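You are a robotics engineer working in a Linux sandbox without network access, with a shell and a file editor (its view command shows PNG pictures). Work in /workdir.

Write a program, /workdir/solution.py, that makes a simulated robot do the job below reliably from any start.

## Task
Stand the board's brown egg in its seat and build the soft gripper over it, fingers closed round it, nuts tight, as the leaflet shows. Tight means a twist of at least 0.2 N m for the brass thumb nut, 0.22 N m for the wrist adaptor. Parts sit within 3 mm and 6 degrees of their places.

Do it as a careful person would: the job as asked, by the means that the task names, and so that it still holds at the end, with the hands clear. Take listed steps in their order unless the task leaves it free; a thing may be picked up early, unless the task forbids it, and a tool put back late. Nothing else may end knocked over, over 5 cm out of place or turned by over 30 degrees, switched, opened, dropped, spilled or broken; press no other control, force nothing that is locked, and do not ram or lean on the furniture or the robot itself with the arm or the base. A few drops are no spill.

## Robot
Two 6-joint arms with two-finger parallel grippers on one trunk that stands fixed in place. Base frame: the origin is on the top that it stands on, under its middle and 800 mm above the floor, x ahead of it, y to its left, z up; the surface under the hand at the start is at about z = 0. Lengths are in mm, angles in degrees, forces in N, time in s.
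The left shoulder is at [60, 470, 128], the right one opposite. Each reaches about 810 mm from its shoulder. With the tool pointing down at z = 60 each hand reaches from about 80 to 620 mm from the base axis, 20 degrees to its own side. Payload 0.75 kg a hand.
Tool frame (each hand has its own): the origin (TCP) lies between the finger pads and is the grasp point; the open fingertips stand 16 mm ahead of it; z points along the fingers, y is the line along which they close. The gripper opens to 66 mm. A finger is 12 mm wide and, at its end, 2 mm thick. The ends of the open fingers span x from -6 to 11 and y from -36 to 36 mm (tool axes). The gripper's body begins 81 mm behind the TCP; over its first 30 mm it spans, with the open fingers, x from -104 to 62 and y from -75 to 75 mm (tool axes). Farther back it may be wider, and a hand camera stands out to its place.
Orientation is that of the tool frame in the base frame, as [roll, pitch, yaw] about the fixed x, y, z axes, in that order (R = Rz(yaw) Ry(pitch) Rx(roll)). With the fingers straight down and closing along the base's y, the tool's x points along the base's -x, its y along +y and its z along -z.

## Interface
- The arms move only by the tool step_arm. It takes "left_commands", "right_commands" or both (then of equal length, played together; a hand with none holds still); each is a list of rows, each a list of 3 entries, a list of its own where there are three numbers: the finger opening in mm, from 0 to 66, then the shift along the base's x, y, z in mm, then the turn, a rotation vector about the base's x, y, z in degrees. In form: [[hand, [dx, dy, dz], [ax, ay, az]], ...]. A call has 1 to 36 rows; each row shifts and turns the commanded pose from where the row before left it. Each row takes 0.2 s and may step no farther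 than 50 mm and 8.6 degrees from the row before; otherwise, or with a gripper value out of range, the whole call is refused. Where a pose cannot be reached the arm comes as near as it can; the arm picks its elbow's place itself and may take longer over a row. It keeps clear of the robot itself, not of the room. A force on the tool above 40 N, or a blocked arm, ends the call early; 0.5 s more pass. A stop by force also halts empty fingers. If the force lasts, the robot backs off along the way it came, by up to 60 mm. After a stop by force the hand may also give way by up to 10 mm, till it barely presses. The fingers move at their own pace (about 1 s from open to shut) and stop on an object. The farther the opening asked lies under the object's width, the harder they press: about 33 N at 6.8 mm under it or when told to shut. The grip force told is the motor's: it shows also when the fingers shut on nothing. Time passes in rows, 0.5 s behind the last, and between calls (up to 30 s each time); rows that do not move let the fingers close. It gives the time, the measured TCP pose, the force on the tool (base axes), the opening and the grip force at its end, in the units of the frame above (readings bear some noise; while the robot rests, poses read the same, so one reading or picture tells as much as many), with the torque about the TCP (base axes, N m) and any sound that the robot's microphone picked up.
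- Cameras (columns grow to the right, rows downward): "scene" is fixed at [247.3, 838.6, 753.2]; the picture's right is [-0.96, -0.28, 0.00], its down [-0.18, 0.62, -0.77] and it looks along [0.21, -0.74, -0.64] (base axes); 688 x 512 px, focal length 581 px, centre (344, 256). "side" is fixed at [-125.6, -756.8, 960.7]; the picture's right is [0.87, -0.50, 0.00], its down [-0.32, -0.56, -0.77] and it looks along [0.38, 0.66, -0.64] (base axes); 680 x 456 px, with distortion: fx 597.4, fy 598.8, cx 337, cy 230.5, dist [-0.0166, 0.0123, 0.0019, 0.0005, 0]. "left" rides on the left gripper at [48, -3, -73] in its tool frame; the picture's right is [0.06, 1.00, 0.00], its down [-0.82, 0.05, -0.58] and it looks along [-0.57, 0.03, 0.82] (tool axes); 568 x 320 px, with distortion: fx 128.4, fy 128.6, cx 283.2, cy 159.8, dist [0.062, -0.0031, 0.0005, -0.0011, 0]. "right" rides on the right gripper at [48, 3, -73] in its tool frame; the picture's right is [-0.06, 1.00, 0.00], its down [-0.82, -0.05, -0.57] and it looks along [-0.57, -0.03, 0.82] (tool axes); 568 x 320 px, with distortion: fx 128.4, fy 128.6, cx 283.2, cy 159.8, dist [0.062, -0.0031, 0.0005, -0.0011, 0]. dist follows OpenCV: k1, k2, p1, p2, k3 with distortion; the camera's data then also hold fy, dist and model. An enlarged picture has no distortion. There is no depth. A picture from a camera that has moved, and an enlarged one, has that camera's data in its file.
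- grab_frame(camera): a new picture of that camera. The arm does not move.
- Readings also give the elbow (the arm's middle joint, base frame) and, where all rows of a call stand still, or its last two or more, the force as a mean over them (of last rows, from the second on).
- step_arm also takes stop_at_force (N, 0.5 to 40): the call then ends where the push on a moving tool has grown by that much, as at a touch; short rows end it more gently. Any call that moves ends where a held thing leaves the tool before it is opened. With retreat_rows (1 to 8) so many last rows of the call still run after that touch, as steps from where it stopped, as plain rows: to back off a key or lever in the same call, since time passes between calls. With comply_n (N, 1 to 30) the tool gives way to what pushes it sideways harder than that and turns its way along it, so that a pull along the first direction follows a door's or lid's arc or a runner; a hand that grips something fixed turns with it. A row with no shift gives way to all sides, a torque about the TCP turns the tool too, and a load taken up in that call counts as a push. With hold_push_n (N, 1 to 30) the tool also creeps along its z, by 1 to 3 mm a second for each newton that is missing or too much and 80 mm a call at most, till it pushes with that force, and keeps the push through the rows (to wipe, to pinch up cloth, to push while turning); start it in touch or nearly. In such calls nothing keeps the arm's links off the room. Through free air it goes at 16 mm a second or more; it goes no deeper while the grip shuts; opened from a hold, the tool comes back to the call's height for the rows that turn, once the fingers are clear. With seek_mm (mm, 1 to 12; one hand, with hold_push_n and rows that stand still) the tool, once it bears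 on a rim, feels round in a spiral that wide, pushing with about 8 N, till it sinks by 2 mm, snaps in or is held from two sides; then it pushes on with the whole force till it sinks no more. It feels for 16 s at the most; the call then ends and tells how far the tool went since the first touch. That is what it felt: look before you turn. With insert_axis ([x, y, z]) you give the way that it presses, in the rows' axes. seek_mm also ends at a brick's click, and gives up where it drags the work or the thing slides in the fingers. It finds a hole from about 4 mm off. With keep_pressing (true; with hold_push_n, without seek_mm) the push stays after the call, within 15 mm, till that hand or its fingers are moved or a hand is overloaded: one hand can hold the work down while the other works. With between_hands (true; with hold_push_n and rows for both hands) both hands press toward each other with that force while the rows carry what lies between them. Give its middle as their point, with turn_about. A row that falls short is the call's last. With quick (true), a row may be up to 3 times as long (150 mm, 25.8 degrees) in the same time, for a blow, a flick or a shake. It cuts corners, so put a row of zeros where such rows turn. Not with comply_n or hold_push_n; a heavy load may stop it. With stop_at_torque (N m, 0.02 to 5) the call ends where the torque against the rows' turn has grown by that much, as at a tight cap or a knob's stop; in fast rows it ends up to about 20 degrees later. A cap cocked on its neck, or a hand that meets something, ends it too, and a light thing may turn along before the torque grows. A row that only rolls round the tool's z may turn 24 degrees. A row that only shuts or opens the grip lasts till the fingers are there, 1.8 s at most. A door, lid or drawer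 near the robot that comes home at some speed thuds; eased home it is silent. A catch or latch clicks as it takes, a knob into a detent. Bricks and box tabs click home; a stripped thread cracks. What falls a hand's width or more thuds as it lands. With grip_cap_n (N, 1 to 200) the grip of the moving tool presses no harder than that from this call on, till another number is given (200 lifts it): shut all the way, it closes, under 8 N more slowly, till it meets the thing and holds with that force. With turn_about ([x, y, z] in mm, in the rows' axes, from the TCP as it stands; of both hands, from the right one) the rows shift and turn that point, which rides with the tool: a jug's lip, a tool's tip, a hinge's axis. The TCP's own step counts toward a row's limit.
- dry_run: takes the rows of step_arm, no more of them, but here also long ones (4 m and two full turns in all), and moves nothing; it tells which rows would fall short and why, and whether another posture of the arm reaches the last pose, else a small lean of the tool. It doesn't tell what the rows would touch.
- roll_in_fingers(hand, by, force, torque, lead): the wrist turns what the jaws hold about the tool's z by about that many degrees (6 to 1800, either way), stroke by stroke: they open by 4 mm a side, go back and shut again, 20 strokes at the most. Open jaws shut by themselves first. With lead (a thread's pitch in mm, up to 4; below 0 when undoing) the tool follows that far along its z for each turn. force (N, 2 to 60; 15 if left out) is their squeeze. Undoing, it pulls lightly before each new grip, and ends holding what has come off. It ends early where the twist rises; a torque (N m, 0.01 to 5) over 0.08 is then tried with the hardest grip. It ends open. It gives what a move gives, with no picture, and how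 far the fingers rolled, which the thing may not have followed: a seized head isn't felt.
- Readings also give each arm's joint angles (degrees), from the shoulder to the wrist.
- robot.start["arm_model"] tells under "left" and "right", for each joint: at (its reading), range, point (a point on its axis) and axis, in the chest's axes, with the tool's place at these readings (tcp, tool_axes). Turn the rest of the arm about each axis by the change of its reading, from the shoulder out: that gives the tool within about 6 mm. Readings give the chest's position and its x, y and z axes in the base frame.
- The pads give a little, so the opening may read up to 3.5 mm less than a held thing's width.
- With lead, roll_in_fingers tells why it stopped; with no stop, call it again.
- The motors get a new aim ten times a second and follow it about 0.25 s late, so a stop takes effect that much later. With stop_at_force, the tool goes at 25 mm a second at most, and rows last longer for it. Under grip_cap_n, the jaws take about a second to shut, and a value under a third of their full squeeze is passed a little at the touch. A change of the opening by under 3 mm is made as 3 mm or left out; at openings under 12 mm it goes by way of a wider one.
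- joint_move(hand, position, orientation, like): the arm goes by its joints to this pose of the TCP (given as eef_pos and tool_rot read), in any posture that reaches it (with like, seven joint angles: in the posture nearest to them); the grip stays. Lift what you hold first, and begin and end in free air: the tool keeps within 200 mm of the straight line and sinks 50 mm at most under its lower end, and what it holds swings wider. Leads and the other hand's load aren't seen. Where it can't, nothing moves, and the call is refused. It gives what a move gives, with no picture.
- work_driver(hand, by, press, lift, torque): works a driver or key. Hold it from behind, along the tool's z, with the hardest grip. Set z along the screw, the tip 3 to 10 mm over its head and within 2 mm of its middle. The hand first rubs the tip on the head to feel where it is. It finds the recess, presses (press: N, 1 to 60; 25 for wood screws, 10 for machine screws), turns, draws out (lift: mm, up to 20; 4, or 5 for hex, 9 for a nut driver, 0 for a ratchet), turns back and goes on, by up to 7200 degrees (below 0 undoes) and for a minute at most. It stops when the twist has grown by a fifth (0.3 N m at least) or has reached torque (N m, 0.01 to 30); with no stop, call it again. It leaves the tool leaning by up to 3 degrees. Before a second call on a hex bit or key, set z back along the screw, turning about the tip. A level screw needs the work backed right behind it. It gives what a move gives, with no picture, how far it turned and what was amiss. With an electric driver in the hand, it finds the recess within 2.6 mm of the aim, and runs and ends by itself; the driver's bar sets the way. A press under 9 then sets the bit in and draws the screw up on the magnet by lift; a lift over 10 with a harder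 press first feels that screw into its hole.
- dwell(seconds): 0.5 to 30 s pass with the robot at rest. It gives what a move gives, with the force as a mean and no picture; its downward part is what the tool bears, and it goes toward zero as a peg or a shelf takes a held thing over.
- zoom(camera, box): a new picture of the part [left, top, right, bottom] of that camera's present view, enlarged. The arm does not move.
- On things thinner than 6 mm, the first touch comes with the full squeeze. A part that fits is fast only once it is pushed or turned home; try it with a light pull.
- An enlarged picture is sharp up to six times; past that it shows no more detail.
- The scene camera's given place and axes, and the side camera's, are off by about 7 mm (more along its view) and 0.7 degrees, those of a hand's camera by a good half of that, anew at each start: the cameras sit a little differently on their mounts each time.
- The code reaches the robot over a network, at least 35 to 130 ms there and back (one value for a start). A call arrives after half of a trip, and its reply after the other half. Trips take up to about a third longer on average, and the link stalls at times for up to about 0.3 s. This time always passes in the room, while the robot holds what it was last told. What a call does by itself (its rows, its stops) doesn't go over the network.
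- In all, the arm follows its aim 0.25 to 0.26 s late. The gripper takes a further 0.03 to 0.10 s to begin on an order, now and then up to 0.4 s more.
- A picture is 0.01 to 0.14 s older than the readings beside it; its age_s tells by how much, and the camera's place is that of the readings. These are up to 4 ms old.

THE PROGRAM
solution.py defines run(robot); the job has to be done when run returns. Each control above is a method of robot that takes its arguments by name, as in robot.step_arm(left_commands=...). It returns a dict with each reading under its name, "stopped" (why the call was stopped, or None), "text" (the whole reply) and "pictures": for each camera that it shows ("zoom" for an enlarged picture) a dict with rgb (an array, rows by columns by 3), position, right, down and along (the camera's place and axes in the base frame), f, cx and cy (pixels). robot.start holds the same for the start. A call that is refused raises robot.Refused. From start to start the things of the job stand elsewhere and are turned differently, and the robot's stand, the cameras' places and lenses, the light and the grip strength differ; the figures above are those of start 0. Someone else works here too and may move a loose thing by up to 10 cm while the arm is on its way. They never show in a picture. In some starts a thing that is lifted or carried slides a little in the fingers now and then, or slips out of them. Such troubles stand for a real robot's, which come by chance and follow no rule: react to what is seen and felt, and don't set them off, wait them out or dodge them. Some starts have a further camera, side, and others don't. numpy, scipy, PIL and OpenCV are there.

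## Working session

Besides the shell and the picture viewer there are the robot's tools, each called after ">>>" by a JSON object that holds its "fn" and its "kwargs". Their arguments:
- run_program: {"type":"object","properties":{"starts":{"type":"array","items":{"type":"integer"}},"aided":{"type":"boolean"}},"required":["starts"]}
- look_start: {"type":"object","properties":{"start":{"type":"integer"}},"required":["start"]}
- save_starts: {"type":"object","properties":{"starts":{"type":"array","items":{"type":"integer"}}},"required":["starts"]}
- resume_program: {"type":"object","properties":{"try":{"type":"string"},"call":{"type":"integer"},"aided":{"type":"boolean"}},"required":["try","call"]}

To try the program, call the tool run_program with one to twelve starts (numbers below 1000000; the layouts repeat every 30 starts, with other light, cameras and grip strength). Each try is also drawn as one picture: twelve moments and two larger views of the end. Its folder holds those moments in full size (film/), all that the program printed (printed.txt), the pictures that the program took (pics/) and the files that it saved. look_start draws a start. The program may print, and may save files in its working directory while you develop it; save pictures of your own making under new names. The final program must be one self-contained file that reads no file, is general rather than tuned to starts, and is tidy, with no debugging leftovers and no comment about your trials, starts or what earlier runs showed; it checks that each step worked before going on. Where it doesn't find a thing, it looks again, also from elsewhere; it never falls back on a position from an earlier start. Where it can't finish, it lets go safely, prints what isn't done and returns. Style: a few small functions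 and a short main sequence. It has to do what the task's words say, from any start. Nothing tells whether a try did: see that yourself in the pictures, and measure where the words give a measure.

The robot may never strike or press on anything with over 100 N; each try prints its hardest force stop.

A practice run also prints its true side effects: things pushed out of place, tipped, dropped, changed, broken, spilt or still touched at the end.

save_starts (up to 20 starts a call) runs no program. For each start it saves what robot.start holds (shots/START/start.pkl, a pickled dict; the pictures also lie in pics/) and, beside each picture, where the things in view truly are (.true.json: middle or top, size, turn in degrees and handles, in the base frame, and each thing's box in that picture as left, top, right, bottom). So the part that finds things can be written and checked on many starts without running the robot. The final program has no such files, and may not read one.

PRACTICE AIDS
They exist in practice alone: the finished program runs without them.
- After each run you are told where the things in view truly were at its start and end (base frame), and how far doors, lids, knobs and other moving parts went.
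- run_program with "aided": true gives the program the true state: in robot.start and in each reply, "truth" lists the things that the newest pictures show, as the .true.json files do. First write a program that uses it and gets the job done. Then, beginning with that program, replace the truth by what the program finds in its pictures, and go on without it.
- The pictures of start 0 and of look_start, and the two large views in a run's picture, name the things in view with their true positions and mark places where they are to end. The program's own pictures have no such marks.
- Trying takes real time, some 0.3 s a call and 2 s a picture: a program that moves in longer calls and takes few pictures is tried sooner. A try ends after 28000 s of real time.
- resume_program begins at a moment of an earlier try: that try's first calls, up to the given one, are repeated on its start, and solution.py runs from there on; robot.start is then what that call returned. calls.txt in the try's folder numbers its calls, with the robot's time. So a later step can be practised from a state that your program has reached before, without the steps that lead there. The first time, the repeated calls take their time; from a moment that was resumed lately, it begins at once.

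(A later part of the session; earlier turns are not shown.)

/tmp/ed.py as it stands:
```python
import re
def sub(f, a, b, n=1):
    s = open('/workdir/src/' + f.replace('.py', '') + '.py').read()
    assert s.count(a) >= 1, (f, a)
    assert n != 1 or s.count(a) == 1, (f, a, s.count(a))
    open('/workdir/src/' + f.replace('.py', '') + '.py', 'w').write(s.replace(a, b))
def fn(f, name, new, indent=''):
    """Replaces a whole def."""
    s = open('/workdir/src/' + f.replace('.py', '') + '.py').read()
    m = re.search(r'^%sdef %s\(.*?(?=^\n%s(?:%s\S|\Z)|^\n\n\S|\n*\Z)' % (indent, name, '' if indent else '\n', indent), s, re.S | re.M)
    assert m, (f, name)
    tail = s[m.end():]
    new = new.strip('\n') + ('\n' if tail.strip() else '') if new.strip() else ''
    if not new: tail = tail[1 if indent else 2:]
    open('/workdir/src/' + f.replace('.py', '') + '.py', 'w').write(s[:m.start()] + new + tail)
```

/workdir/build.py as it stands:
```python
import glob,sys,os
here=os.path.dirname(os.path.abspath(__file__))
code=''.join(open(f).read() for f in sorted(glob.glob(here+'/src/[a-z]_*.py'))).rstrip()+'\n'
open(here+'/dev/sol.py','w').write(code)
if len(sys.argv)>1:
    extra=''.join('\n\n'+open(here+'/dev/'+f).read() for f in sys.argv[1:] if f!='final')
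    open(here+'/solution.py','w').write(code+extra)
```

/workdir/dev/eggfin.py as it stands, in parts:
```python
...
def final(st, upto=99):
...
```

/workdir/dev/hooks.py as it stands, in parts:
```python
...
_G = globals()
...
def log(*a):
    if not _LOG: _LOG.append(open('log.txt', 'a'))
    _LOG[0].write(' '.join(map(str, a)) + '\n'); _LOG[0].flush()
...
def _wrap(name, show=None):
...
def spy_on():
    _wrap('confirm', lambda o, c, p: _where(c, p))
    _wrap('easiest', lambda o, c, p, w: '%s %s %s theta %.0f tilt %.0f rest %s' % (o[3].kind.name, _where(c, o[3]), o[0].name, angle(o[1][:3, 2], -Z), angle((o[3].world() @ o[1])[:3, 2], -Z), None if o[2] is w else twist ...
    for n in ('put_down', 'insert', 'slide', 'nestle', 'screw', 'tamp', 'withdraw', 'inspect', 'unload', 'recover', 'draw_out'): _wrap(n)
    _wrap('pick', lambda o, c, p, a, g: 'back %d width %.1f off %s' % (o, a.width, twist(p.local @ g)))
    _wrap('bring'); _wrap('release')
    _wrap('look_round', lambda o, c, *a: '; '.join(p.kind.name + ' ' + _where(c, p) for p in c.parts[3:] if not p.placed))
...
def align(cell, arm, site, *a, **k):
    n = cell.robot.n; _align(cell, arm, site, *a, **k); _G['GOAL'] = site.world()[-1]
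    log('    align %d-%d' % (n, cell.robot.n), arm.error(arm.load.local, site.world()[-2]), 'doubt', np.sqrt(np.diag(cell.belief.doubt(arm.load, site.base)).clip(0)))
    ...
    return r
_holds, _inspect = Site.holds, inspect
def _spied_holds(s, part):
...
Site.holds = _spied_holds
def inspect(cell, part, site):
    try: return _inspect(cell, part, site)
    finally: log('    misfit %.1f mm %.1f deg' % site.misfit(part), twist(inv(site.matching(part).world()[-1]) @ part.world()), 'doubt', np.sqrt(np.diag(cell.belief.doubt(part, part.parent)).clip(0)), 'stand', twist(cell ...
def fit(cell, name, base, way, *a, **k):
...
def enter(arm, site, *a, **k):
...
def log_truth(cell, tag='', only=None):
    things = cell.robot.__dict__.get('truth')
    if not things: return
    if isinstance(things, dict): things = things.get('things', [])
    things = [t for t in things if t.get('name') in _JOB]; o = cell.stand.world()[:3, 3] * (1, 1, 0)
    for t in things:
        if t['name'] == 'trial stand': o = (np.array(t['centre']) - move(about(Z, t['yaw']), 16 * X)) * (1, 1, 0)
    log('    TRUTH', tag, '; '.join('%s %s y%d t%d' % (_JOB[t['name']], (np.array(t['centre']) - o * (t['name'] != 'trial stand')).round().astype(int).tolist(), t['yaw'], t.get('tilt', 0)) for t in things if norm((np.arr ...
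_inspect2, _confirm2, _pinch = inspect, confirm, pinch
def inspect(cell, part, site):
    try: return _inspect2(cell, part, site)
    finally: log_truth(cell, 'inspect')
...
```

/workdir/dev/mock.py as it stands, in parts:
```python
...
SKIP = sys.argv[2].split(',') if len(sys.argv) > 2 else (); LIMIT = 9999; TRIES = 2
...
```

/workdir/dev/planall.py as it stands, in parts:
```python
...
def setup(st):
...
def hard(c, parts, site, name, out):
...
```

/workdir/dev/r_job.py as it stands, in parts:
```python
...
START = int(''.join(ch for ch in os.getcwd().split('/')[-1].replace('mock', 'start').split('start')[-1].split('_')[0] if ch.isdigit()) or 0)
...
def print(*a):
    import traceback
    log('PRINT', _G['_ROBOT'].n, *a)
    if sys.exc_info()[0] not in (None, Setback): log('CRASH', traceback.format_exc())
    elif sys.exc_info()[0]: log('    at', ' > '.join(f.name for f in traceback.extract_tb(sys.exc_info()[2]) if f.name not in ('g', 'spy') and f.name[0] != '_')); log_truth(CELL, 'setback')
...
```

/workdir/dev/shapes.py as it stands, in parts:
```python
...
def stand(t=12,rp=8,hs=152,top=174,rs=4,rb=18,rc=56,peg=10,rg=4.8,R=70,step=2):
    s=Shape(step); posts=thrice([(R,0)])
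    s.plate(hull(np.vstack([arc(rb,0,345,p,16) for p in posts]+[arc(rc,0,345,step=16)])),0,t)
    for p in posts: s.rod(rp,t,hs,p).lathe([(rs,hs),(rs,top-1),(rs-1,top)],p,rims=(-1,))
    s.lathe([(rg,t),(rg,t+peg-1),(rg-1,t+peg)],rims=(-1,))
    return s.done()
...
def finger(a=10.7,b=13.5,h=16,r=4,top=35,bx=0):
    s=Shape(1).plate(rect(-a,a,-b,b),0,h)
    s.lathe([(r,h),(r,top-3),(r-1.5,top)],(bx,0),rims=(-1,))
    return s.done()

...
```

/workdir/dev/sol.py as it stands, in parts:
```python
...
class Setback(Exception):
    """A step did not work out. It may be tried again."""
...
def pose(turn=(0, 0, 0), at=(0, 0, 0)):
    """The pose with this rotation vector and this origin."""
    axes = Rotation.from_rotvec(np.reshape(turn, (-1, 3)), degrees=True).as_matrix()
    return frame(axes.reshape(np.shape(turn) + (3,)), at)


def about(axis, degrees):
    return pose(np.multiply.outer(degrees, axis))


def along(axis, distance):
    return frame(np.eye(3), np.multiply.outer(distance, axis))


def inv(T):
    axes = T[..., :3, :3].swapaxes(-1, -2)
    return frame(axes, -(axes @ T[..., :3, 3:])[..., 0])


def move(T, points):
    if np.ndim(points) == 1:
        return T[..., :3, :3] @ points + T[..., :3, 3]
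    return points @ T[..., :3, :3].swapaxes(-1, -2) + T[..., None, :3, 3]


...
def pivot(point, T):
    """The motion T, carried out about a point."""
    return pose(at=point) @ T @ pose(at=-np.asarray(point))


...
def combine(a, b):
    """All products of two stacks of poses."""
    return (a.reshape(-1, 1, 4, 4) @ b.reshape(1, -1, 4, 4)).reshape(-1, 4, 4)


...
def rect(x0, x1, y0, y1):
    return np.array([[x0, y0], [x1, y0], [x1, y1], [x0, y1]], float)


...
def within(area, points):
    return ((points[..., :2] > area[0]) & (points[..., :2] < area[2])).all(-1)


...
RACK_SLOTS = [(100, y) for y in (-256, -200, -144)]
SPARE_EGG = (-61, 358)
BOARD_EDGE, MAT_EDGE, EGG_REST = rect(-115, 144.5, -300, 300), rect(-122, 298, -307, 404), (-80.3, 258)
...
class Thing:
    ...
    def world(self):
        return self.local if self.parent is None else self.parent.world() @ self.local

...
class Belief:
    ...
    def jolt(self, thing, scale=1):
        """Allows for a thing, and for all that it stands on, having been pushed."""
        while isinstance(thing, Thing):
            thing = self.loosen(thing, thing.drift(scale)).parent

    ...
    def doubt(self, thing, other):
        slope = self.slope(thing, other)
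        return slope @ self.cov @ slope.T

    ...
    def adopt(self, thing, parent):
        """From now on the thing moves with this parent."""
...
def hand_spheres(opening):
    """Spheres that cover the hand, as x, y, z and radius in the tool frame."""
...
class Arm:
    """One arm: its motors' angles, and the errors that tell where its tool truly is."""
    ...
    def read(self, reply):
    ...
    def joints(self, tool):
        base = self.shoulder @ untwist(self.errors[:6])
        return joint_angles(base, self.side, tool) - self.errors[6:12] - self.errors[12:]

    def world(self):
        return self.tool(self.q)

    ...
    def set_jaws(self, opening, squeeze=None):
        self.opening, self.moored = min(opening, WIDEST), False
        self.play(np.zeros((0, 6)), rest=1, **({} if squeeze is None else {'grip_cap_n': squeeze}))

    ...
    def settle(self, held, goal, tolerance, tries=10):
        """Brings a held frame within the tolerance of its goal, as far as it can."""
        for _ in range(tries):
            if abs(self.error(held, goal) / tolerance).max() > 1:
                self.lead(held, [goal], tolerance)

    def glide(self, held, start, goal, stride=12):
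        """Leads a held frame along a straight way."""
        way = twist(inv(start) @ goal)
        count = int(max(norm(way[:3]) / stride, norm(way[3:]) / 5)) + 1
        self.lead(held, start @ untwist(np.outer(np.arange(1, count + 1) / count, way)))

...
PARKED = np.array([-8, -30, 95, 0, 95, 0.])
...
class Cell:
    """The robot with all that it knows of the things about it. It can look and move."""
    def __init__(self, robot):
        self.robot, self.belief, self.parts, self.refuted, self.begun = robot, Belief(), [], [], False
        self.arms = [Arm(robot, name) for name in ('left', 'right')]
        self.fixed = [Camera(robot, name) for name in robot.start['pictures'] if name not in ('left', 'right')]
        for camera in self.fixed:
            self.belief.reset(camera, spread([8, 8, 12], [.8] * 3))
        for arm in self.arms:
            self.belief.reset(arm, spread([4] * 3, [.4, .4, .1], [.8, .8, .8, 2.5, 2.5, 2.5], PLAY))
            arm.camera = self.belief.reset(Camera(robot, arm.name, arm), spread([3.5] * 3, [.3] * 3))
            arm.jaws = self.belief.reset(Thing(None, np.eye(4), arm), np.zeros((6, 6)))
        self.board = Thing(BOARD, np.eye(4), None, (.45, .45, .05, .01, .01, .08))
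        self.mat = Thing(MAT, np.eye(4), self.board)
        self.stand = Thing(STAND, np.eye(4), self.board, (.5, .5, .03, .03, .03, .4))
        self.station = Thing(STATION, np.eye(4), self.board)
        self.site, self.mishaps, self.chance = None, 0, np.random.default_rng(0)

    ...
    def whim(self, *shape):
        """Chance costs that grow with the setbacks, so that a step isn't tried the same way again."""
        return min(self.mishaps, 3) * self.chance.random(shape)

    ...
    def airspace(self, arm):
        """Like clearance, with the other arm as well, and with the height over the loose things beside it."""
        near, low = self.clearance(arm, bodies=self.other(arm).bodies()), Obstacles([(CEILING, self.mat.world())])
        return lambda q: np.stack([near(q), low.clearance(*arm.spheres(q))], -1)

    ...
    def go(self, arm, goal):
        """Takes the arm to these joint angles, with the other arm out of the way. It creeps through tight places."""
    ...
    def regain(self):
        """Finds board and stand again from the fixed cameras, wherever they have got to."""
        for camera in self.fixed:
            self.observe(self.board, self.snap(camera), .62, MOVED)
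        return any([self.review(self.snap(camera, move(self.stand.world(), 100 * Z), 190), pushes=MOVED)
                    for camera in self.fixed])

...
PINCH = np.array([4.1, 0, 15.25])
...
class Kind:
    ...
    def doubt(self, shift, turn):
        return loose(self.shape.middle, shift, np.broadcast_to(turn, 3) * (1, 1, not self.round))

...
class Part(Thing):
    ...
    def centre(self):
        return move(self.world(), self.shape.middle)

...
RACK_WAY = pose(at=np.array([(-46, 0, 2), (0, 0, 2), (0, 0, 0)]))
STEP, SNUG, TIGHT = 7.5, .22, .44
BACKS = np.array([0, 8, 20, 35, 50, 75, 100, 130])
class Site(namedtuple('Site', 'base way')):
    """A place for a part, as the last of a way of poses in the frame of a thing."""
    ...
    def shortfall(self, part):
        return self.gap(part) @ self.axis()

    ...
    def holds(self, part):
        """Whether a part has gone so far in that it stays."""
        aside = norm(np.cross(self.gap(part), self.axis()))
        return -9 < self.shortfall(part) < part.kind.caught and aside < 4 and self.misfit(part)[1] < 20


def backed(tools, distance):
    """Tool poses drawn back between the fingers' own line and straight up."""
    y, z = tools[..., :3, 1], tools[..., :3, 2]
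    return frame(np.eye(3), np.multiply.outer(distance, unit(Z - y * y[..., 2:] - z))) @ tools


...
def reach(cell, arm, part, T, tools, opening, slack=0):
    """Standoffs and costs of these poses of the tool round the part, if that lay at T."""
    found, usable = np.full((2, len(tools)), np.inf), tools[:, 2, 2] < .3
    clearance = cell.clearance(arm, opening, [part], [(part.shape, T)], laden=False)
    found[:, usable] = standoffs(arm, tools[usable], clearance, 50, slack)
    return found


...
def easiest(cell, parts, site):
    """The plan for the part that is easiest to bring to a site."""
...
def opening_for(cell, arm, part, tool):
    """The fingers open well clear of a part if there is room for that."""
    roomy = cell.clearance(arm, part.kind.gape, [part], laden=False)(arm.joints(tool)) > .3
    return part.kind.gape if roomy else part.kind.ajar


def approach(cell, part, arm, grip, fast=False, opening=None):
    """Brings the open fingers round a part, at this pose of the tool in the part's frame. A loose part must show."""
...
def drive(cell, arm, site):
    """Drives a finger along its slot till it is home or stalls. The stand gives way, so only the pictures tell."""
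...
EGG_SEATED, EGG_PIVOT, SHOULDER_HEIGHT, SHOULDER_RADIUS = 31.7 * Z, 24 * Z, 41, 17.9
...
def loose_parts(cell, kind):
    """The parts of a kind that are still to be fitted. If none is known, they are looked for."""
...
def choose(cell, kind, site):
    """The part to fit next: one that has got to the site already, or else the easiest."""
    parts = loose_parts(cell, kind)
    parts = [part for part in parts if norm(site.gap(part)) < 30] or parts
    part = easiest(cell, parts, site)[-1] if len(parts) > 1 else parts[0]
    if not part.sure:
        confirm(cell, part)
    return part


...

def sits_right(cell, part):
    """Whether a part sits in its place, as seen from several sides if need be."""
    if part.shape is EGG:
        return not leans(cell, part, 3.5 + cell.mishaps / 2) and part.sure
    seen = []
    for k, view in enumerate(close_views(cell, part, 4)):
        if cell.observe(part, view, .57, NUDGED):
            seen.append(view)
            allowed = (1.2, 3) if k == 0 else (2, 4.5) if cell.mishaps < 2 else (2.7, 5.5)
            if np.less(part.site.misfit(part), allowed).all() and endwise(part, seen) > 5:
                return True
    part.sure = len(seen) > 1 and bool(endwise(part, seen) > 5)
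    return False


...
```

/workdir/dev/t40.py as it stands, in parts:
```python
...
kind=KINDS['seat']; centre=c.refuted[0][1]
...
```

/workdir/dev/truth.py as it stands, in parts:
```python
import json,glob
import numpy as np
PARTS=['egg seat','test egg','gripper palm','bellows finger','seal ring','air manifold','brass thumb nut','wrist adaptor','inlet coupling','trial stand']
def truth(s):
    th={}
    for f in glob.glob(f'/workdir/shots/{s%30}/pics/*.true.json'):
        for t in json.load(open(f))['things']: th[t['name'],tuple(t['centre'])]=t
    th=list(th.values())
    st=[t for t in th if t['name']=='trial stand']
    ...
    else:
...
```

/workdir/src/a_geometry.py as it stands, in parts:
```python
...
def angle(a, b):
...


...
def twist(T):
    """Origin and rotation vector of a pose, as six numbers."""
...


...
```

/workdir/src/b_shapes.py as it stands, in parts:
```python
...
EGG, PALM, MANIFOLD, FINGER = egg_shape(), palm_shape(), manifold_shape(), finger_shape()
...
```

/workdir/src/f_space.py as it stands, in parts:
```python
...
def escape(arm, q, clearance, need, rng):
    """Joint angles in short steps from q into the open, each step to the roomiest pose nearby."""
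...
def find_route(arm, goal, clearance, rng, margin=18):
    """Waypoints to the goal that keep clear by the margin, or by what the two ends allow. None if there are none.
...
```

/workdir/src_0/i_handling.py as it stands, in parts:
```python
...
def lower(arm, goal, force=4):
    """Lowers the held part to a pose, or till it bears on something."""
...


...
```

```bash
cd /workdir; cat > /tmp/e2.py <<'EOF'
exec(open('/tmp/ed.py').read())
fn('i_handling', 'poke', '''
def best_touch(cell, thing, point):
    """The arm, and the pose of its nearly shut hand in a thing's frame, to push on a point along that frame's -x."""
    ways = combine(about(Z, range(-50, 51, 25)), about(Y, range(-150, -89, 15)))
    touches, tips = combine(ways, about(Z, [0, 90, 180, 270])) @ pose(at=-PINCH), hand_spheres(SHUT)[:, :3]
    touches = pose(at=point - np.outer(move(touches, tips[tips[:, 2] > 10])[..., 0].min(1), X)) @ touches
    ready = thing.world() @ along(X, 5) @ touches
    costs = np.array([reach(cell, arm, thing, thing.world(), ready, SHUT)[1] for arm in cell.arms])
    if np.isinf(costs.min()):
        raise Setback('no fingertip gets there')
    side, k = divmod(np.argmin(costs + touches[:, 0, 2] + cell.whim(len(touches))), len(touches))
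    return cell.arms[side], touches[k]


def poke(cell, finger):
    """Pushes a fitted finger to the end of its slot."""
    arm, touch = best_touch(cell, finger, (10.7, 0, 8))
    back = approach(cell, finger, arm, along(X, 5) @ touch, True, SHUT)
    start, goal = finger.world() @ along(X, 5), finger.site.world()[-1] @ along(X, -1.5)
    arm.glide(inv(touch), start, goal, 2)
    arm.settle(inv(touch), goal, np.array([.7, 2, 2, 3, 3, 3]), 2)
    finger.local = finger.site.way[-1]
    cell.belief.jolt(finger.parent, 2)
    arm.glide(inv(touch), goal, start, 4)
    arm.glide(pose(), arm.world(), backed(arm.world(), back), 15)


def draw_board(cell):
    """Draws the rack's end of the board a little nearer, to make room for what lies behind it."""
    board = cell.board
    arm, touch = best_touch(cell, board, (126, -255, 105))
    arm.set_jaws(SHUT)
    cell.go(arm, arm.joints(board.world() @ along(X, 10) @ touch))
    cell.drawn = True
    for shift in (-18, -18, -18, 12):
        arm.glide(inv(touch), arm.world() @ inv(touch), board.world() @ along(X, shift), 4)
        cell.belief.jolt(board, 20)
        cell.regain()
    for part in cell.parts:
        part.sure &= part.parent is not cell.mat
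''')
sub('i_handling', 'STEP, SNUG, TIGHT = 7.5, .22, .44', 'STEP, SNUG, TIGHT, SHUT = 7.5, .22, .44, 4')
sub('g_cell', "self.site, self.mishaps, self.chance = None, 0, np.random.default_rng(0)", "self.site, self.mishaps, self.drawn, self.chance = None, 0, False, np.random.default_rng(0)")
sub('b_shapes', "SPARE_EGG = (-61, 358)", "SPARE_EGG, BEHIND_RACK = (-61, 358), rect(124, 190, -290, -60)")
sub('j_job', '''    parts = loose_parts(cell, kind)
''', '''    parts = loose_parts(cell, kind)
    places = move(inv(cell.board.world()), np.array([part.centre() for part in parts]))
    if cell.mishaps and not cell.drawn and within(BEHIND_RACK, places).all():
        draw_board(cell)
''')
EOF
python3 /tmp/e2.py && python3 build.py; cd dev; export OMP_NUM_THREADS=1; cat > drawn.py <<'EOF'
from planall import *
import sol
for st in map(int, sys.argv[1:]):
  for yc in (None, 100, 250):
    c = setup(st)
    for n, p in enumerate(c.parts[:3]): p.parent, p.local = c.stand, about(Z, 60 + 120 * n) @ pose(at=(40, 0, 160.7)); p.site = Site(c.stand, p.local[None])
    for p in c.parts[3:]:
        if p.kind.name == 'palm': p.parent, p.local = c.stand, along(Z, 152)
    c.parts[:] = [p for p in c.parts if p.kind.name not in ('nut', 'seat', 'egg')]
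    c.belief.adopt(c.mat, None); out = []
    rings = [p for p in c.parts if p.kind.name == 'ring' and within(BEHIND_RACK, move(inv(c.board.world()), p.centre()))]
    if yc is None:
        try:
            arm, t = best_touch(c, c.board, (126, -255, 105)); out.append('touch %s z %s q %s' % (arm.name, t[:3, 2] * 100, arm.joints(c.board.world() @ t)))
            for f in c.parts[:3]:
                arm, t = best_touch(c, f, (10.7, 0, 8)); out.append('f %s z %s q3 %.0f' % (arm.name, t[:3, 2] * 100, arm.joints(f.world() @ t)[2]))
        except Setback as e: out.append(str(e))
    else: c.board.local = c.board.local @ pivot((0, yc, 0), about(Z, -np.degrees(50 / (255 + yc))))
    for p in rings: hard(c, [p], Site(c.parts[2], along(Z, [38, 16])), 'ring', out)
    print(st, yc, '; '.join(out), flush=True)
EOF
python3 drawn.py 4 15 1 12 24 0 13
```

```text
4 None touch right z [-32.  38. -87.] q [ 15.  34.  62.  27.  97. 155.]; f left z [-91. -42.   0.] q3 105; f right z [-88. -41. -26.] q3 107; f right z [-91.  42.   0.] q3 106; ring inf p0[154. -86.  -1.] tilt 33
4 100 ring 9 p0 [179. -63.  -1.] tilt 33 r skew0 lean11 q3 34 op27 back75 hi9.5 esc0 min25.0 route True
4 250 ring 9 p0
15 None touch right z [-32.  38. -87.] q [  20.   38.   53.   28.   98. -108.]; f left z [-91. -42.   0.] q3 111; f left z [-88.  41. -26.] q3 118; f right z [-91.  42.   0.] q3 99; ring inf p0[ 154. -129.   -2.] tilt 22
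15 100 ring 10 p0
15 250 ring 9 p0 [ 191. -112.   -2.] tilt 22 r skew0 lean21 q3 58 op27 back75 hi4.3 esc0 min16.6 route True
1 None touch right z [-32.  38. -87.] q [ 15.  34.  62.  27.  97. 155.]; f left z [-91. -42.   0.] q3 105; f right z [-88. -41. -26.] q3 107; f right z [-91.  42.   0.] q3 106; ring 18 p2 [ 142. -144.    5.] tilt 0 r skew-24 lean32 q3 47 op21 back50 hi2.5 esc0 min14.2 route True
1 100 ring 8 p0 [ 142. -144.    5.] tilt 0 r skew0 lean30 q3 46 op27 back50 hi3.9 esc0 min15.7 route True
1 250 ring 8 p0 [ 142. -144.    5.] tilt 0 r skew0 lean30 q3 44 op27 back50 hi3.9 esc0 min15.7 route True
12 None touch right z [-32.  38. -87.] q [  20.   38.   54.   28.   98. -108.]; f left z [-91. -42.   0.] q3 111; f left z [-88.  41. -26.] q3 118; f right z [-91.  42.   0.] q3 99; ring 16 p2 [135. -94.   5.] tilt 0 l skew-8 lean60 q3 39 op27 back50 hi0.4 esc0 min18.7 route True
12 100 ring 20 p2 [135. -94.   5.] tilt 0 r skew0 lean50 q3 34 op21 back20 hi1.4 esc1 min5.2 route True
12 250 ring 15 p2 [135. -94.   5.] tilt 0 l skew-8 lean60 q3 41 op27 back50 hi0.4 esc0 min18.7 route True
24 None touch right z [-32.  38. -87.] q [  20.   38.   54.   28.   98. -108.]; f left z [-91. -42.   0.] q3 111; f left z [-88.  41. -26.] q3 118; f right z [-91.  42.   0.] q3 99; ring 20 p2 [ 136. -241.    5.] tilt 0 r skew0 lean30 q3 27 op21 back20 hi1.3 esc1 min5.9 route True
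24 100 ring 8 p0 [ 136. -241.    5.] tilt 0 r skew0 lean30 q3 46 op27 back50 hi8.0 esc0 min17.0 route True
24 250 ring 8 p0 [ 136. -241.    5.] tilt 0 r skew0 lean30 q3 43 op27 back50 hi8.1 esc0 min17.0 route True
0 None touch right z [-32.  38. -87.] q [  25.   44.   43.   29.  100. -101.]; f left z [-100.    0.    0.] q3 94; f left z [-88.  41. -26.] q3 129; f right z [-91.  42.   0.] q3 90; ring 19 p2 [ 158. -256.   -2.] tilt 90 r skew-16 lean60 q3 50 op21 back50 hi1.9 esc0 min25.0 route True
0 100 ring 9 p0
0 250 ring 9 p0
13 None no fingertip gets there
13 100 
13 250 
```

```bash
cd /workdir; cat > /tmp/e3.py <<'EOF'
exec(open('/tmp/ed.py').read())
sub('j_job', "if cell.mishaps and not cell.drawn and", "if cell.mishaps % 2 and not cell.drawn and")
s = open('/workdir/dev/hooks.py').read()
s = s.replace("'withdraw', 'inspect', 'unload'", "'withdraw', 'poke', 'keep_home', 'draw_board', 'unload'")
s = s.replace("    _wrap('bring'); _wrap('release')", "    _wrap('bring'); _wrap('release'); _wrap('sits_right', lambda o, *a: o)")
s = s.replace("_holds, _inspect = Site.holds, inspect", "_holds, _inspect = Site.holds, sits_right")
s = s.replace('''def inspect(cell, part, site):
    try: return _inspect(cell, part, site)
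''', '''def sits_right(cell, part):
    site = part.site
    try: return _inspect(cell, part)
''')
s = s.replace("_inspect2, _confirm2, _pinch = inspect, confirm, pinch", "_inspect2, _confirm2, _pinch = sits_right, confirm, pinch")
s = s.replace('''def inspect(cell, part, site):
    try: return _inspect2(cell, part, site)
''', '''def sits_right(cell, part):
    try: return _inspect2(cell, part)
''')
s += '''
_bend, _keep_home, _touch, _leans0, _track0 = Arm.bend_elbow, keep_home, best_touch, leans, keep_track
def _spied_bend(s, o):
    log('   FLIP', s.robot.n, s.robot.last[s.name + '_joint angles']); _bend(s, o); log('   UNFLIP', s.robot.last[s.name + '_joint angles'])
Arm.bend_elbow = _spied_bend
def keep_home(cell, fingers):
    try: return _keep_home(cell, fingers)
    finally: log('    HOME', [twist(inv(f.site.world()[-1]) @ f.world()) for f in fingers]); log_truth(cell, 'home')
def best_touch(cell, thing, point):
    arm, t = _touch(cell, thing, point); log('    touch', arm.name, t[:3, 2].round(2).tolist(), 'x', t[:3, 0].round(2).tolist(), 'short %.1f' % thing.site.shortfall(thing) if thing is not cell.board else ''); log_truth(cell, 'touch'); return arm, t
def leans(c, egg, limit):
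    t = c.robot.time; r = _leans0(c, egg, limit); z = egg.local[:3, 2]
    log('MEASURE', r, 'sure', egg.sure, 'est %.1f dir %.0f' % (angle(z, Z), np.degrees(np.arctan2(z[1], z[0]))), 'true', _G.get('_TILT'), 'doubt', np.sqrt(np.diag(c.belief.doubt(egg, c.stand)).clip(0)), 'took %.0f' % (c.robot.time - t))
    return r
_regain = Cell.regain
def _spied_regain(s):
    r = _regain(s); log('    regain', r, 'board', twist(s.board.local)[[0, 1, 5]], 'stand', twist(s.stand.local)[[0, 1, 5]], 'F', [a.force for a in s.arms]); return r
Cell.regain = _spied_regain
'''
open('/workdir/dev/hooks.py', 'w').write(s)
EOF
python3 /tmp/e3.py; cat > dev/config.py <<'EOF'
LIMIT = 1700; SKIP = ('nut', 'adaptor', 'coupling')
_sits, _choose, _fit3 = sits_right, choose, fit
_ONCE = []
def sits_right(c, p):
    r = _sits(c, p)
    if p.shape is EGG and p.placed and not _ONCE: _ONCE.append(1); return False
    return r
def choose(c, kind, site):
    parts = loose_parts(c, kind); places = move(inv(c.board.world()), np.array([p.centre() for p in parts]))
    if not c.drawn and not c.mishaps and kind.name == 'ring' and within(BEHIND_RACK, places).all() and START % 30 in (0, 1, 24, 26): draw_board(c)
    return _choose(c, kind, site)
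def fit(c, name, base, way, *a, **k):
    if name == 'finger' and COUNT.get('finger', 0) == START % 3:
        f = _fit3(c, name, base, way @ along(X, [0, 0, 4]), *a, **k); f.site = Site(base, way); return f
    return _fit3(c, name, base, way, *a, **k)
def right_egg(c, egg): leans(c, egg, 5.2)
EOF
python3 build.py hooks.py r_job.py; cd dev; export OMP_NUM_THREADS=1; (python3 mock.py 4 nut,adaptor,coupling > /tmp/m4.txt 2>&1 & python3 mock.py 15 > /tmp/m15.txt 2>&1; wait); tail -5 /tmp/m4.txt /tmp/m15.txt; grep -v "^   " /tmp/mock4/log.txt | cut -c1-170 | grep -v "^CHECK\|^bring\|^release\|^draw_out" | tail -70; grep -n "CRASH\|PRINT\|FAILED\|ENDED" /tmp/mock15/log.txt
```

```text
look_round calls 2-34 t 54 cpu 2.0 seat [-109.  183.   14.] tilt 0; egg [-30. 198.  28.] tilt 0; palm [ 87. 186.   6.] tilt 0; ring [154. -86.  -1.] tilt 33; ring [  17. 
FIT seat 1
confirm seat calls 34-41 t 66 cpu 0.2 [-109.  183.   14.] tilt 0
easiest calls 41-41 t 66 cpu 0.3 seat [-109.  183.   14.] tilt 0 left theta 60 tilt 60 rest None
pick seat calls 41-53 t 79 cpu 0.1 back 50 width 35.0 off [-0.1 -0.   0.8 -0.  -0.   0. ]
insert calls 66-87 t 106 cpu 0.2 
sits_right seat calls 93-95 t 112 cpu 0.0 True
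FIT egg 1
confirm egg calls 95-101 t 118 cpu 0.1 [-30. 198.  28.] tilt 0
easiest calls 101-101 t 118 cpu 0.2 egg [-30. 198.  28.] tilt 0 left theta 10 tilt 10 rest None
pick egg calls 101-113 t 133 cpu 0.1 back 50 width 42.0 off [-0.6  0.   0.4  0.   0.1  0. ]
nestle calls 126-136 t 150 cpu 0.1 
MEASURE False sure True est 0.0 dir 0 true None doubt [2.2 2.2 0.6 5.  5.  0. ] took 11
sits_right egg calls 144-155 t 167 cpu 0.3 True
FIT palm 1
confirm palm calls 155-161 t 175 cpu 0.1 [ 87. 186.   6.] tilt 0
easiest calls 161-161 t 175 cpu 0.1 palm [ 87. 186.   6.] tilt 0 left theta 45 tilt 45 rest None
pick palm calls 161-173 t 186 cpu 0.1 back 50 width 17.0 off [-0.4 -0.   0.2 -0.1  0.  -0. ]
insert calls 185-206 t 209 cpu 0.2 
sits_right palm calls 212-214 t 215 cpu 0.0 True
MEASURE False sure True est 0.0 dir 0 true None doubt [2.2 2.2 0.6 5.  5.  0. ] took 10
sits_right egg calls 214-225 t 225 cpu 0.3 False
FIT egg 2
easiest calls 225-225 t 225 cpu 0.3 egg [ 0.   0.  60.2] tilt 0 right theta 80 tilt 80 rest None
pick egg calls 225-227 SETBACK the right arm has no free way
PRINT 227 Once more: the right arm has no free way.
recover calls 227-231 t 234 cpu 0.1 
confirm egg calls 231-238 t 247 cpu 0.3 [ 0.   0.  60.2] tilt 0
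easiest calls 238-238 t 247 cpu 0.3 egg [ 0.   0.  60.2] tilt 0 right theta 85 tilt 85 rest None
pick egg calls 238-267 t 277 cpu 5.7 back 50 width 42.0 off [ 0.2 -0.   0.5 -0.1 -0.1 -0. ]
nestle calls 267-287 t 291 cpu 0.1 
MEASURE False sure True est 0.0 dir 0 true None doubt [2.2 2.2 0.6 5.  5.  0. ] took 11
sits_right egg calls 293-304 t 306 cpu 0.9 True
FIT finger 1
easiest calls 304-304 t 306 cpu 0.5 finger [ 100. -256.  130.] tilt 0 right theta 30 tilt 30 rest None
easiest calls 304-304 t 306 cpu 0.2 finger [ 100. -256.  130.] tilt 0 right theta 30 tilt 30 rest None
pick finger calls 304-316 t 316 cpu 0.1 back 50 width 26.0 off [ 0.   0.   0.5  0.1 -0.  -0. ]
slide calls 335-557 SETBACK the finger does not go into its slot
PRINT 557 Once more: the finger does not go into its slot.
put_down calls 572-592 t 517 cpu 0.4 
unload calls 561-592 t 517 cpu 0.5 
recover calls 557-592 t 517 cpu 0.6 
easiest calls 592-592 t 517 cpu 0.5 finger [ 100. -200.  130.] tilt 0 right theta 30 tilt 30 rest None
easiest calls 592-592 t 517 cpu 0.2 finger [ 100. -200.  130.] tilt 0 right theta 30 tilt 30 rest None
pick finger calls 592-604 t 525 cpu 0.1 back 50 width 26.0 off [ 0.   0.   0.4  0.  -0.1 -0. ]
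slide calls 623-845 SETBACK the finger does not go into its slot
PRINT 845 Once more: the finger does not go into its slot.
FAILED the finger is not fitted
ENDED the finger is not fitted
put_down calls 860-880 t 726 cpu 0.4 
unload calls 849-880 t 726 cpu 0.5 
recover calls 845-880 t 726 cpu 0.5 
withdraw calls 845-881 t 729 cpu 0.6 
381:PRINT 1263 Once more: the finger does not go into its slot.
457:PRINT 1575 Once more: the finger does not go into its slot.
459:FAILED the finger is not fitted
460:ENDED the finger is not fittedtail: option used in invalid context -- 5
```

```bash
cd /workdir/dev; grep -A32 "^pick finger calls 304" /tmp/mock4/log.txt | cut -c1-200
```

```text
pick finger calls 304-316 t 316 cpu 0.1 back 50 width 26.0 off [ 0.   0.   0.5  0.1 -0.  -0. ]
draw_out calls 316-327 t 324 cpu 0.0 
    watch 330 None True [39.9 -0.   7.8  0.   0.   0. ] F [0 0 0] stand [0. 0. 0. 0. 0. 0.]
    watch 333 None True [41.3 -0.2  0.3  0.   0.   0. ] F [0 0 0] stand [0. 0. 0. 0. 0. 0.]
bring calls 327-335 t 333 cpu 0.3 
    watch 336 None True [29.1 -0.2  0.2  0.  -0.   0. ] F [0 0 0] stand [0. 0. 0. 0. 0. 0.]
    watch 337 scene True [29.1 -0.2  0.2  0.  -0.   0. ] F [0 0 0] stand [0. 0. 0. 0. 0. 0.]
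    watch 338 side True [29.1 -0.2  0.2  0.  -0.   0. ] F [0 0 0] stand [0. 0. 0. 0. 0. 0.]
    watch 339 None True [29.1 -0.2  0.2  0.  -0.   0. ] F [0 0 0] stand [0. 0. 0. 0. 0. 0.]
    watch 340 scene True [29.1 -0.2  0.2  0.  -0.   0. ] F [0 0 0] stand [0. 0. 0. 0. 0. 0.]
    watch 341 side True [29.1 -0.2  0.2  0.  -0.   0. ] F [0 0 0] stand [0. 0. 0. 0. 0. 0.]
    align 335-341 [ 0.1 -0.2  0.2  0.  -0.   0. ] doubt [10.4 14.2 13.4  4.3  5.5  4.3]
    enter False -0.2,-0.3,0.2|-0  -0.3,-0.2,0.1|-0  -0.4,-0.2,0.1|-0  -0.6,-0.2,0.1|-0  -0.7,-0.2,0.1|-0  -0.8,-0.2,0.1|-0  -1.0,-0.2,0.1|-0  -1.1,-0.2,0.1|-0  -1.3,-0.2,0.1|-0  -1.4,-0.2,0.1|-0  -1.5
    watch 367 None True [28.7 -0.1 -1.  -0.  -0.1  0. ] F [0 0 0] stand [0. 0. 0. 0. 0. 0.]
    watch 368 scene True [28.7 -0.1 -1.  -0.  -0.1  0. ] F [0 0 0] stand [0. 0. 0. 0. 0. 0.]
    watch 369 side True [28.7 -0.1 -1.  -0.  -0.1  0. ] F [0 0 0] stand [0. 0. 0. 0. 0. 0.]
    watch 371 None True [28.8 -0.1 -0.2 -0.  -0.1  0. ] F [0 0 0] stand [0. 0. 0. 0. 0. 0.]
    watch 372 scene True [28.8 -0.1 -0.2 -0.  -0.1  0. ] F [0 0 0] stand [0. 0. 0. 0. 0. 0.]
    watch 373 side True [28.8 -0.1 -0.2 -0.  -0.1  0. ] F [0 0 0] stand [0. 0. 0. 0. 0. 0.]
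    align 366-373 [-0.2 -0.1 -0.2 -0.  -0.1  0. ] doubt [10.6 14.4 13.4  4.3  5.5  4.5]
    enter False -0.4,-0.1,-0.2|-0  -1.6,-0.1,-0.1|-0  -1.8,-0.1,-0.0|-0  -1.9,-0.1,0.1|-0  -2.0,-0.2,0.1|-0  -2.0,-0.1,0.1|-0  -2.0,-0.1,0.1|-0  -2.0,-0.1,0.1|-0  -2.1,-0.1,0.1|-0  -2.1,-0.1,0.1|-0  -
    watch 399 None True [28.7 -0.2  1.  -0.4 -0.   0.2] F [0 0 0] stand [0. 0. 0. 0. 0. 0.]
    watch 400 scene True [28.7 -0.2  1.  -0.4 -0.   0.2] F [0 0 0] stand [0. 0. 0. 0. 0. 0.]
    watch 401 side True [28.7 -0.2  1.  -0.4 -0.   0.2] F [0 0 0] stand [0. 0. 0. 0. 0. 0.]
    watch 403 None True [28.7 -0.1  0.  -0.3  0.   0.2] F [0 0 0] stand [0. 0. 0. 0. 0. 0.]
    watch 404 scene True [28.7 -0.1  0.  -0.3  0.   0.2] F [0 0 0] stand [0. 0. 0. 0. 0. 0.]
    watch 405 side True [28.7 -0.1  0.  -0.3  0.   0.2] F [0 0 0] stand [0. 0. 0. 0. 0. 0.]
    align 398-405 [-0.3 -0.1  0.  -0.3  0.   0.2] doubt [10.8 14.7 13.4  4.3  5.5  4.7]
    enter False -0.5,-0.0,-0.1|-0  -0.6,-0.0,-0.0|-0  -1.8,-0.1,0.0|-0  -1.9,-0.1,0.1|-0  -1.9,-0.1,0.1|-0  -2.0,-0.1,0.1|-0  -2.0,-0.1,0.1|-0  -2.1,-0.1,0.1|-0  -2.2,-0.1,0.1|-0  -2.2,-0.1,0.1|-0  -2
    watch 431 None True [28.7 -0.3 -0.1 -0.4  0.1  0.2] F [0 0 0] stand [0. 0. 0. 0. 0. 0.]
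    watch 432 scene True [28.7 -0.3 -0.1 -0.4  0.1  0.2] F [0 0 0] stand [0. 0. 0. 0. 0. 0.]
    watch 433 side True [28.7 -0.3 -0.1 -0.4  0.1  0.2] F [0 0 0] stand [0. 0. 0. 0. 0. 0.]
    watch 434 None True [28.7 -0.3 -0.1 -0.4  0.1  0.2] F [0 0 0] stand [0. 0. 0. 0. 0. 0.]
```

```bash
cd /workdir; python3 - <<'EOF'
import glob,re
for f in sorted(glob.glob('runs/050*/log.txt')+glob.glob('runs/049*/log.txt')+glob.glob('runs/048*/log.txt')):
    L=open(f).read().split('\n'); kind=None; out=[]
    for i,l in enumerate(L):
        if l.startswith('FIT'): kind=l.split()[1]
        if kind=='finger':
            if l.startswith('    enter'):
                w=l.split(); out.append('%s(%d:%s)'%(w[1][0],len(w)-2,w[-1]))
            if l.startswith('slide'): out.append('SB' if 'SETBACK' in l else 'ok|')
    print(f[5:17],' '.join(out))
EOF
```

```text
048_start120 
048_start122 
048_start125 
048_start127 
048_start128 
048_start129 
049_start0/l 
049_start1/l 
049_start13/ 
049_start2/l 
049_start3/l 
049_start8/l 
050_start133 T(13:-8.3,0.4,-0.5|0) ok| T(7:-7.2,0.8,-0.2|-1) ok| T(8:-7.5,0.7,-0.1|-7) ok|
050_start136 T(4:-8.3,-0.1,0.4|-2) ok| T(17:-7.0,4.3,0.2|1) ok| T(6:-8.6,-0.0,-0.3|-0) ok| T(10:-7.6,-1.4,-0.2|-5) ok|
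050_start137 T(22:-7.0,-0.7,0.0|-3) T(19:-7.1,0.1,-0.2|-1) T(23:-7.1,0.4,-0.1|2) T(16:-7.9,0.7,-0.9|1) T(12:-7.0,-1.6,-0.3|-6) SB
050_start138 F(24:-5.8,0.5,-0.3|-3) T(6:-7.2,0.1,-0.6|-6) ok| T(14:-7.2,-1.6,0.0|1) ok| F(24:-1.7,2.5,-0.4|4) ok|
050_start139 T(19:-7.0,-1.7,-0.2|-3) T(16:-7.1,-0.8,-0.7|-4) T(20:-7.0,0.2,-0.5|-4) T(16:-11.4,0.5,-0.0|-6) ok| F(24:-7.3,-1.3,-0.2|-8) ok| T(22:-7.0,0.0,-0.7|1) T(20:-7.0,-0.1,-0.5|1) F(24:-6.9,-0.3,-0.9|-1) F(24:-7.1,0.0,0.0|0) T(20:-7.1,0.0,-0.1|1) SB
050_start140 T(23:-7.0,-0.4,0.0|-0) T(6:-7.2,-0.5,0.6|-5) ok| F(24:-2.3,-0.0,-0.4|-19) F(24:-2.0,0.4,-0.3|0) ok| T(6:-7.5,-0.2,0.2|-4) T(10:-7.3,-1.0,-1.0|-2) ok| ok|
050_start141 T(18:-10.2,1.7,1.1|0) ok| T(18:-7.2,-0.0,-0.5|-2) ok| T(7:-8.4,-0.0,0.1|-3) ok|
050_start142 T(10:-9.6,2.1,0.5|-0) ok| F(24:-6.2,-0.0,-0.6|-4) ok| F(24:-5.2,-0.3,-0.8|2) T(21:-12.5,-1.9,-1.0|1) ok|
050_start143 
050_start144 T(15:-10.4,1.4,1.8|1) T(6:-7.8,0.6,0.2|-7) ok| F(24:-1.8,1.3,-0.3|-7) ok| T(21:-7.0,-0.1,-0.4|1) T(18:-7.3,1.3,-0.1|-4) T(8:-10.6,-1.2,-2.0|-2) ok|
050_start146 
050_start147 T(16:-7.0,0.1,-0.1|-0) T(9:-9.1,2.1,1.4|0) ok| F(24:0.7,0.0,0.1|-5) T(16:-7.6,1.7,-0.8|-12) SB
```

```bash
cd /workdir; cat > /tmp/e4.py <<'EOF'
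exec(open('/tmp/ed.py').read())
fn('i_handling', 'slide', '''
def slide(cell, arm, site):
    """Slides a finger into its slot. If it catches, it is tried a little higher and lower."""
    part = arm.load
    for height in (0, .9, -.9, 0, 1.8, -1.8, 2.7):
        line = Site(site.base, site.way @ along(Z, height))
        if not site.holds(part):
            mouth = Site(site.base, line.way @ along(X, -3.7 * part.local[1, 0] ** 2))
            align(cell, arm, mouth)
            enter(arm, mouth, 7, 4)
        drive(cell, arm, line)
        if site.shortfall(part) < 2.5 and site.holds(part):
            return
        arm.glide(part.local, part.world(), site.world()[-2], 5)
        cell.belief.jolt(site.base, 3)
    raise Setback('the finger does not go into its slot')
''')
EOF
python3 /tmp/e4.py; python3 build.py hooks.py r_job.py; cd dev; export OMP_NUM_THREADS=1; cat > eggroute.py <<'EOF'
from eggfin import *
for st in map(int, sys.argv[1:]):
    c = final(st, 6); egg, = [p for p in c.parts if p.placed and p.shape is EGG]
    c.parts[:] = [p for p in c.parts]
    site = Site(c.stand, along(Z, [38, 31.7])); out = []
    for d in (0, 90, 180, 270):
        egg.local = site.way[-1] @ pivot(EGG_PIVOT, about(Z, d) @ about(Y, 13))
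        for a in c.arms: a.q = PARKED
        t = time.time(); arm, grip, stop, _ = easiest(c, [egg], site); T = egg.world() @ grip
        op = opening_for(c, arm, egg, T); back = reach(c, arm, egg, egg.world(), T[None], op, 1)[0, 0]; arm.width = op
        q = arm.joints(backed(T, back)); sp = c.airspace(arm); res = []
        for need in ((9, -99), (20, 15)):
            path = escape(arm, q, sp, need, c.chance); res.append('esc%d %s' % (len(path) - 1, find_route(arm, path[-1], sp, c.chance) is not None))
        out.append('%s lean %.0f az %.0f back %d room %s %s' % (arm.name[0], angle(T[:3, 2], -Z), np.degrees(np.arctan2(-T[1, 2], -T[0, 2])), back, sp(q[None])[0], res))
    print(st, c.board.world()[:2, 3], '\n   ' + '\n   '.join(out), flush=True)
EOF
sed -n 12,40p eggfin.py; python3 eggroute.py 4 0 2 3 13 15
```

```text
        return p
    sol.fit = fit; sol.right_egg = sol.persist = lambda *a: None; sol.build(c); return c
if __name__=='__main__':
  for st in map(int, sys.argv[2:]):
    c = final(st, int(sys.argv[1])); egg=[p for p in c.parts if p.kind.name=='egg' and p.placed][0]
    out=[]
    for arm in c.arms:
        best=[]
        for h in (28,34,40):
          for depth in (0,3):
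            P=[(y,l) for y in range(0,360,5) for l in list(range(-90,-29,5))+list(range(30,91,5))]
            G=np.array([about(Z,y)@pose((0,180-l,0),h*Z)@pose(at=depth*Z-PINCH) for y,l in P])
            q=arm.joints(egg.world()@G); ok=leeway(q)>1
            room=np.full(len(G),-99.); room[ok]=c.clearance(arm,48,[egg])(q[ok])
            k=room.argmax(); best.append((round(room[k],1),h,depth,P[k], int((room>1).sum())))
        out.append(max(best))
    print(st, c.board.local[:2,3], out, flush=True)Traceback (most recent call last):
  File "/workdir/dev/eggroute.py", line 3, in <module>
    c = final(st, 6); egg, = [p for p in c.parts if p.placed and p.shape is EGG]
                      ^^^^
ValueError: not enough values to unpack (expected 1, got 0)
```

```bash
cd /workdir/dev; export OMP_NUM_THREADS=1; sed -i 's/sol.right_egg = sol.persist = lambda \*a: None/sol.right_egg = sol.persist = lambda *a: True/' eggfin.py; python3 eggroute.py 4 0 2 3 13 15
```

```text
4 [360.   0.] 
   l lean 87 az 59 back 75 room [17.  8.] ['esc0 True', 'esc3 True']
   l lean 86 az 61 back 75 room [19.  9.] ['esc0 True', 'esc4 True']
   l lean 79 az 62 back 130 room [21. 25.] ['esc0 True', 'esc0 True']
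   l lean 85 az -180 back 50 room [15. -6.] ['esc0 False', 'esc15 True']
0 [360. 100.] 
   l lean 87 az 59 back 75 room [17.  8.] ['esc0 True', 'esc3 True']
   l lean 86 az 61 back 75 room [19.  9.] ['esc0 True', 'esc4 True']
   l lean 79 az 62 back 130 room [21. 25.] ['esc0 True', 'esc0 True']
   l lean 85 az -179 back 75 room [16. 11.] ['esc0 False', 'esc2 True']
2 [360. -50.] 
   l lean 87 az 59 back 75 room [17.  8.] ['esc0 True', 'esc3 True']
   l lean 86 az 61 back 75 room [19.  9.] ['esc0 True', 'esc4 True']
   l lean 79 az 62 back 130 room [21. 25.] ['esc0 True', 'esc0 True']
   r lean 85 az -179 back 75 room [16. 11.] ['esc0 False', 'esc2 True']
3 [310.   0.] 
   l lean 87 az 59 back 75 room [17.  8.] ['esc0 True', 'esc3 True']
   l lean 86 az 61 back 75 room [19.  9.] ['esc0 True', 'esc4 True']
   l lean 79 az 62 back 130 room [21. 25.] ['esc0 True', 'esc0 True']
   l lean 74 az 59 back 130 room [15. 25.] ['esc0 True', 'esc1 True']
13 [360. 250.] 
   l lean 87 az 59 back 75 room [17.  8.] ['esc0 True', 'esc3 True']
   l lean 86 az 61 back 75 room [19.  9.] ['esc0 True', 'esc3 True']
   l lean 79 az 62 back 130 room [21. 25.] ['esc0 True', 'esc0 True']
   l lean 85 az -179 back 75 room [16. 11.] ['esc0 True', 'esc2 True']
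15 [360.  50.] 
   l lean 87 az 59 back 75 room [17.  8.] ['esc0 True', 'esc3 True']
   l lean 86 az 61 back 75 room [19.  9.] ['esc0 True', 'esc4 True']
   l lean 79 az 62 back 130 room [21. 25.] ['esc0 True', 'esc0 True']
   l lean 74 az 59 back 130 room [15. 25.] ['esc0 True', 'esc1 True']
```

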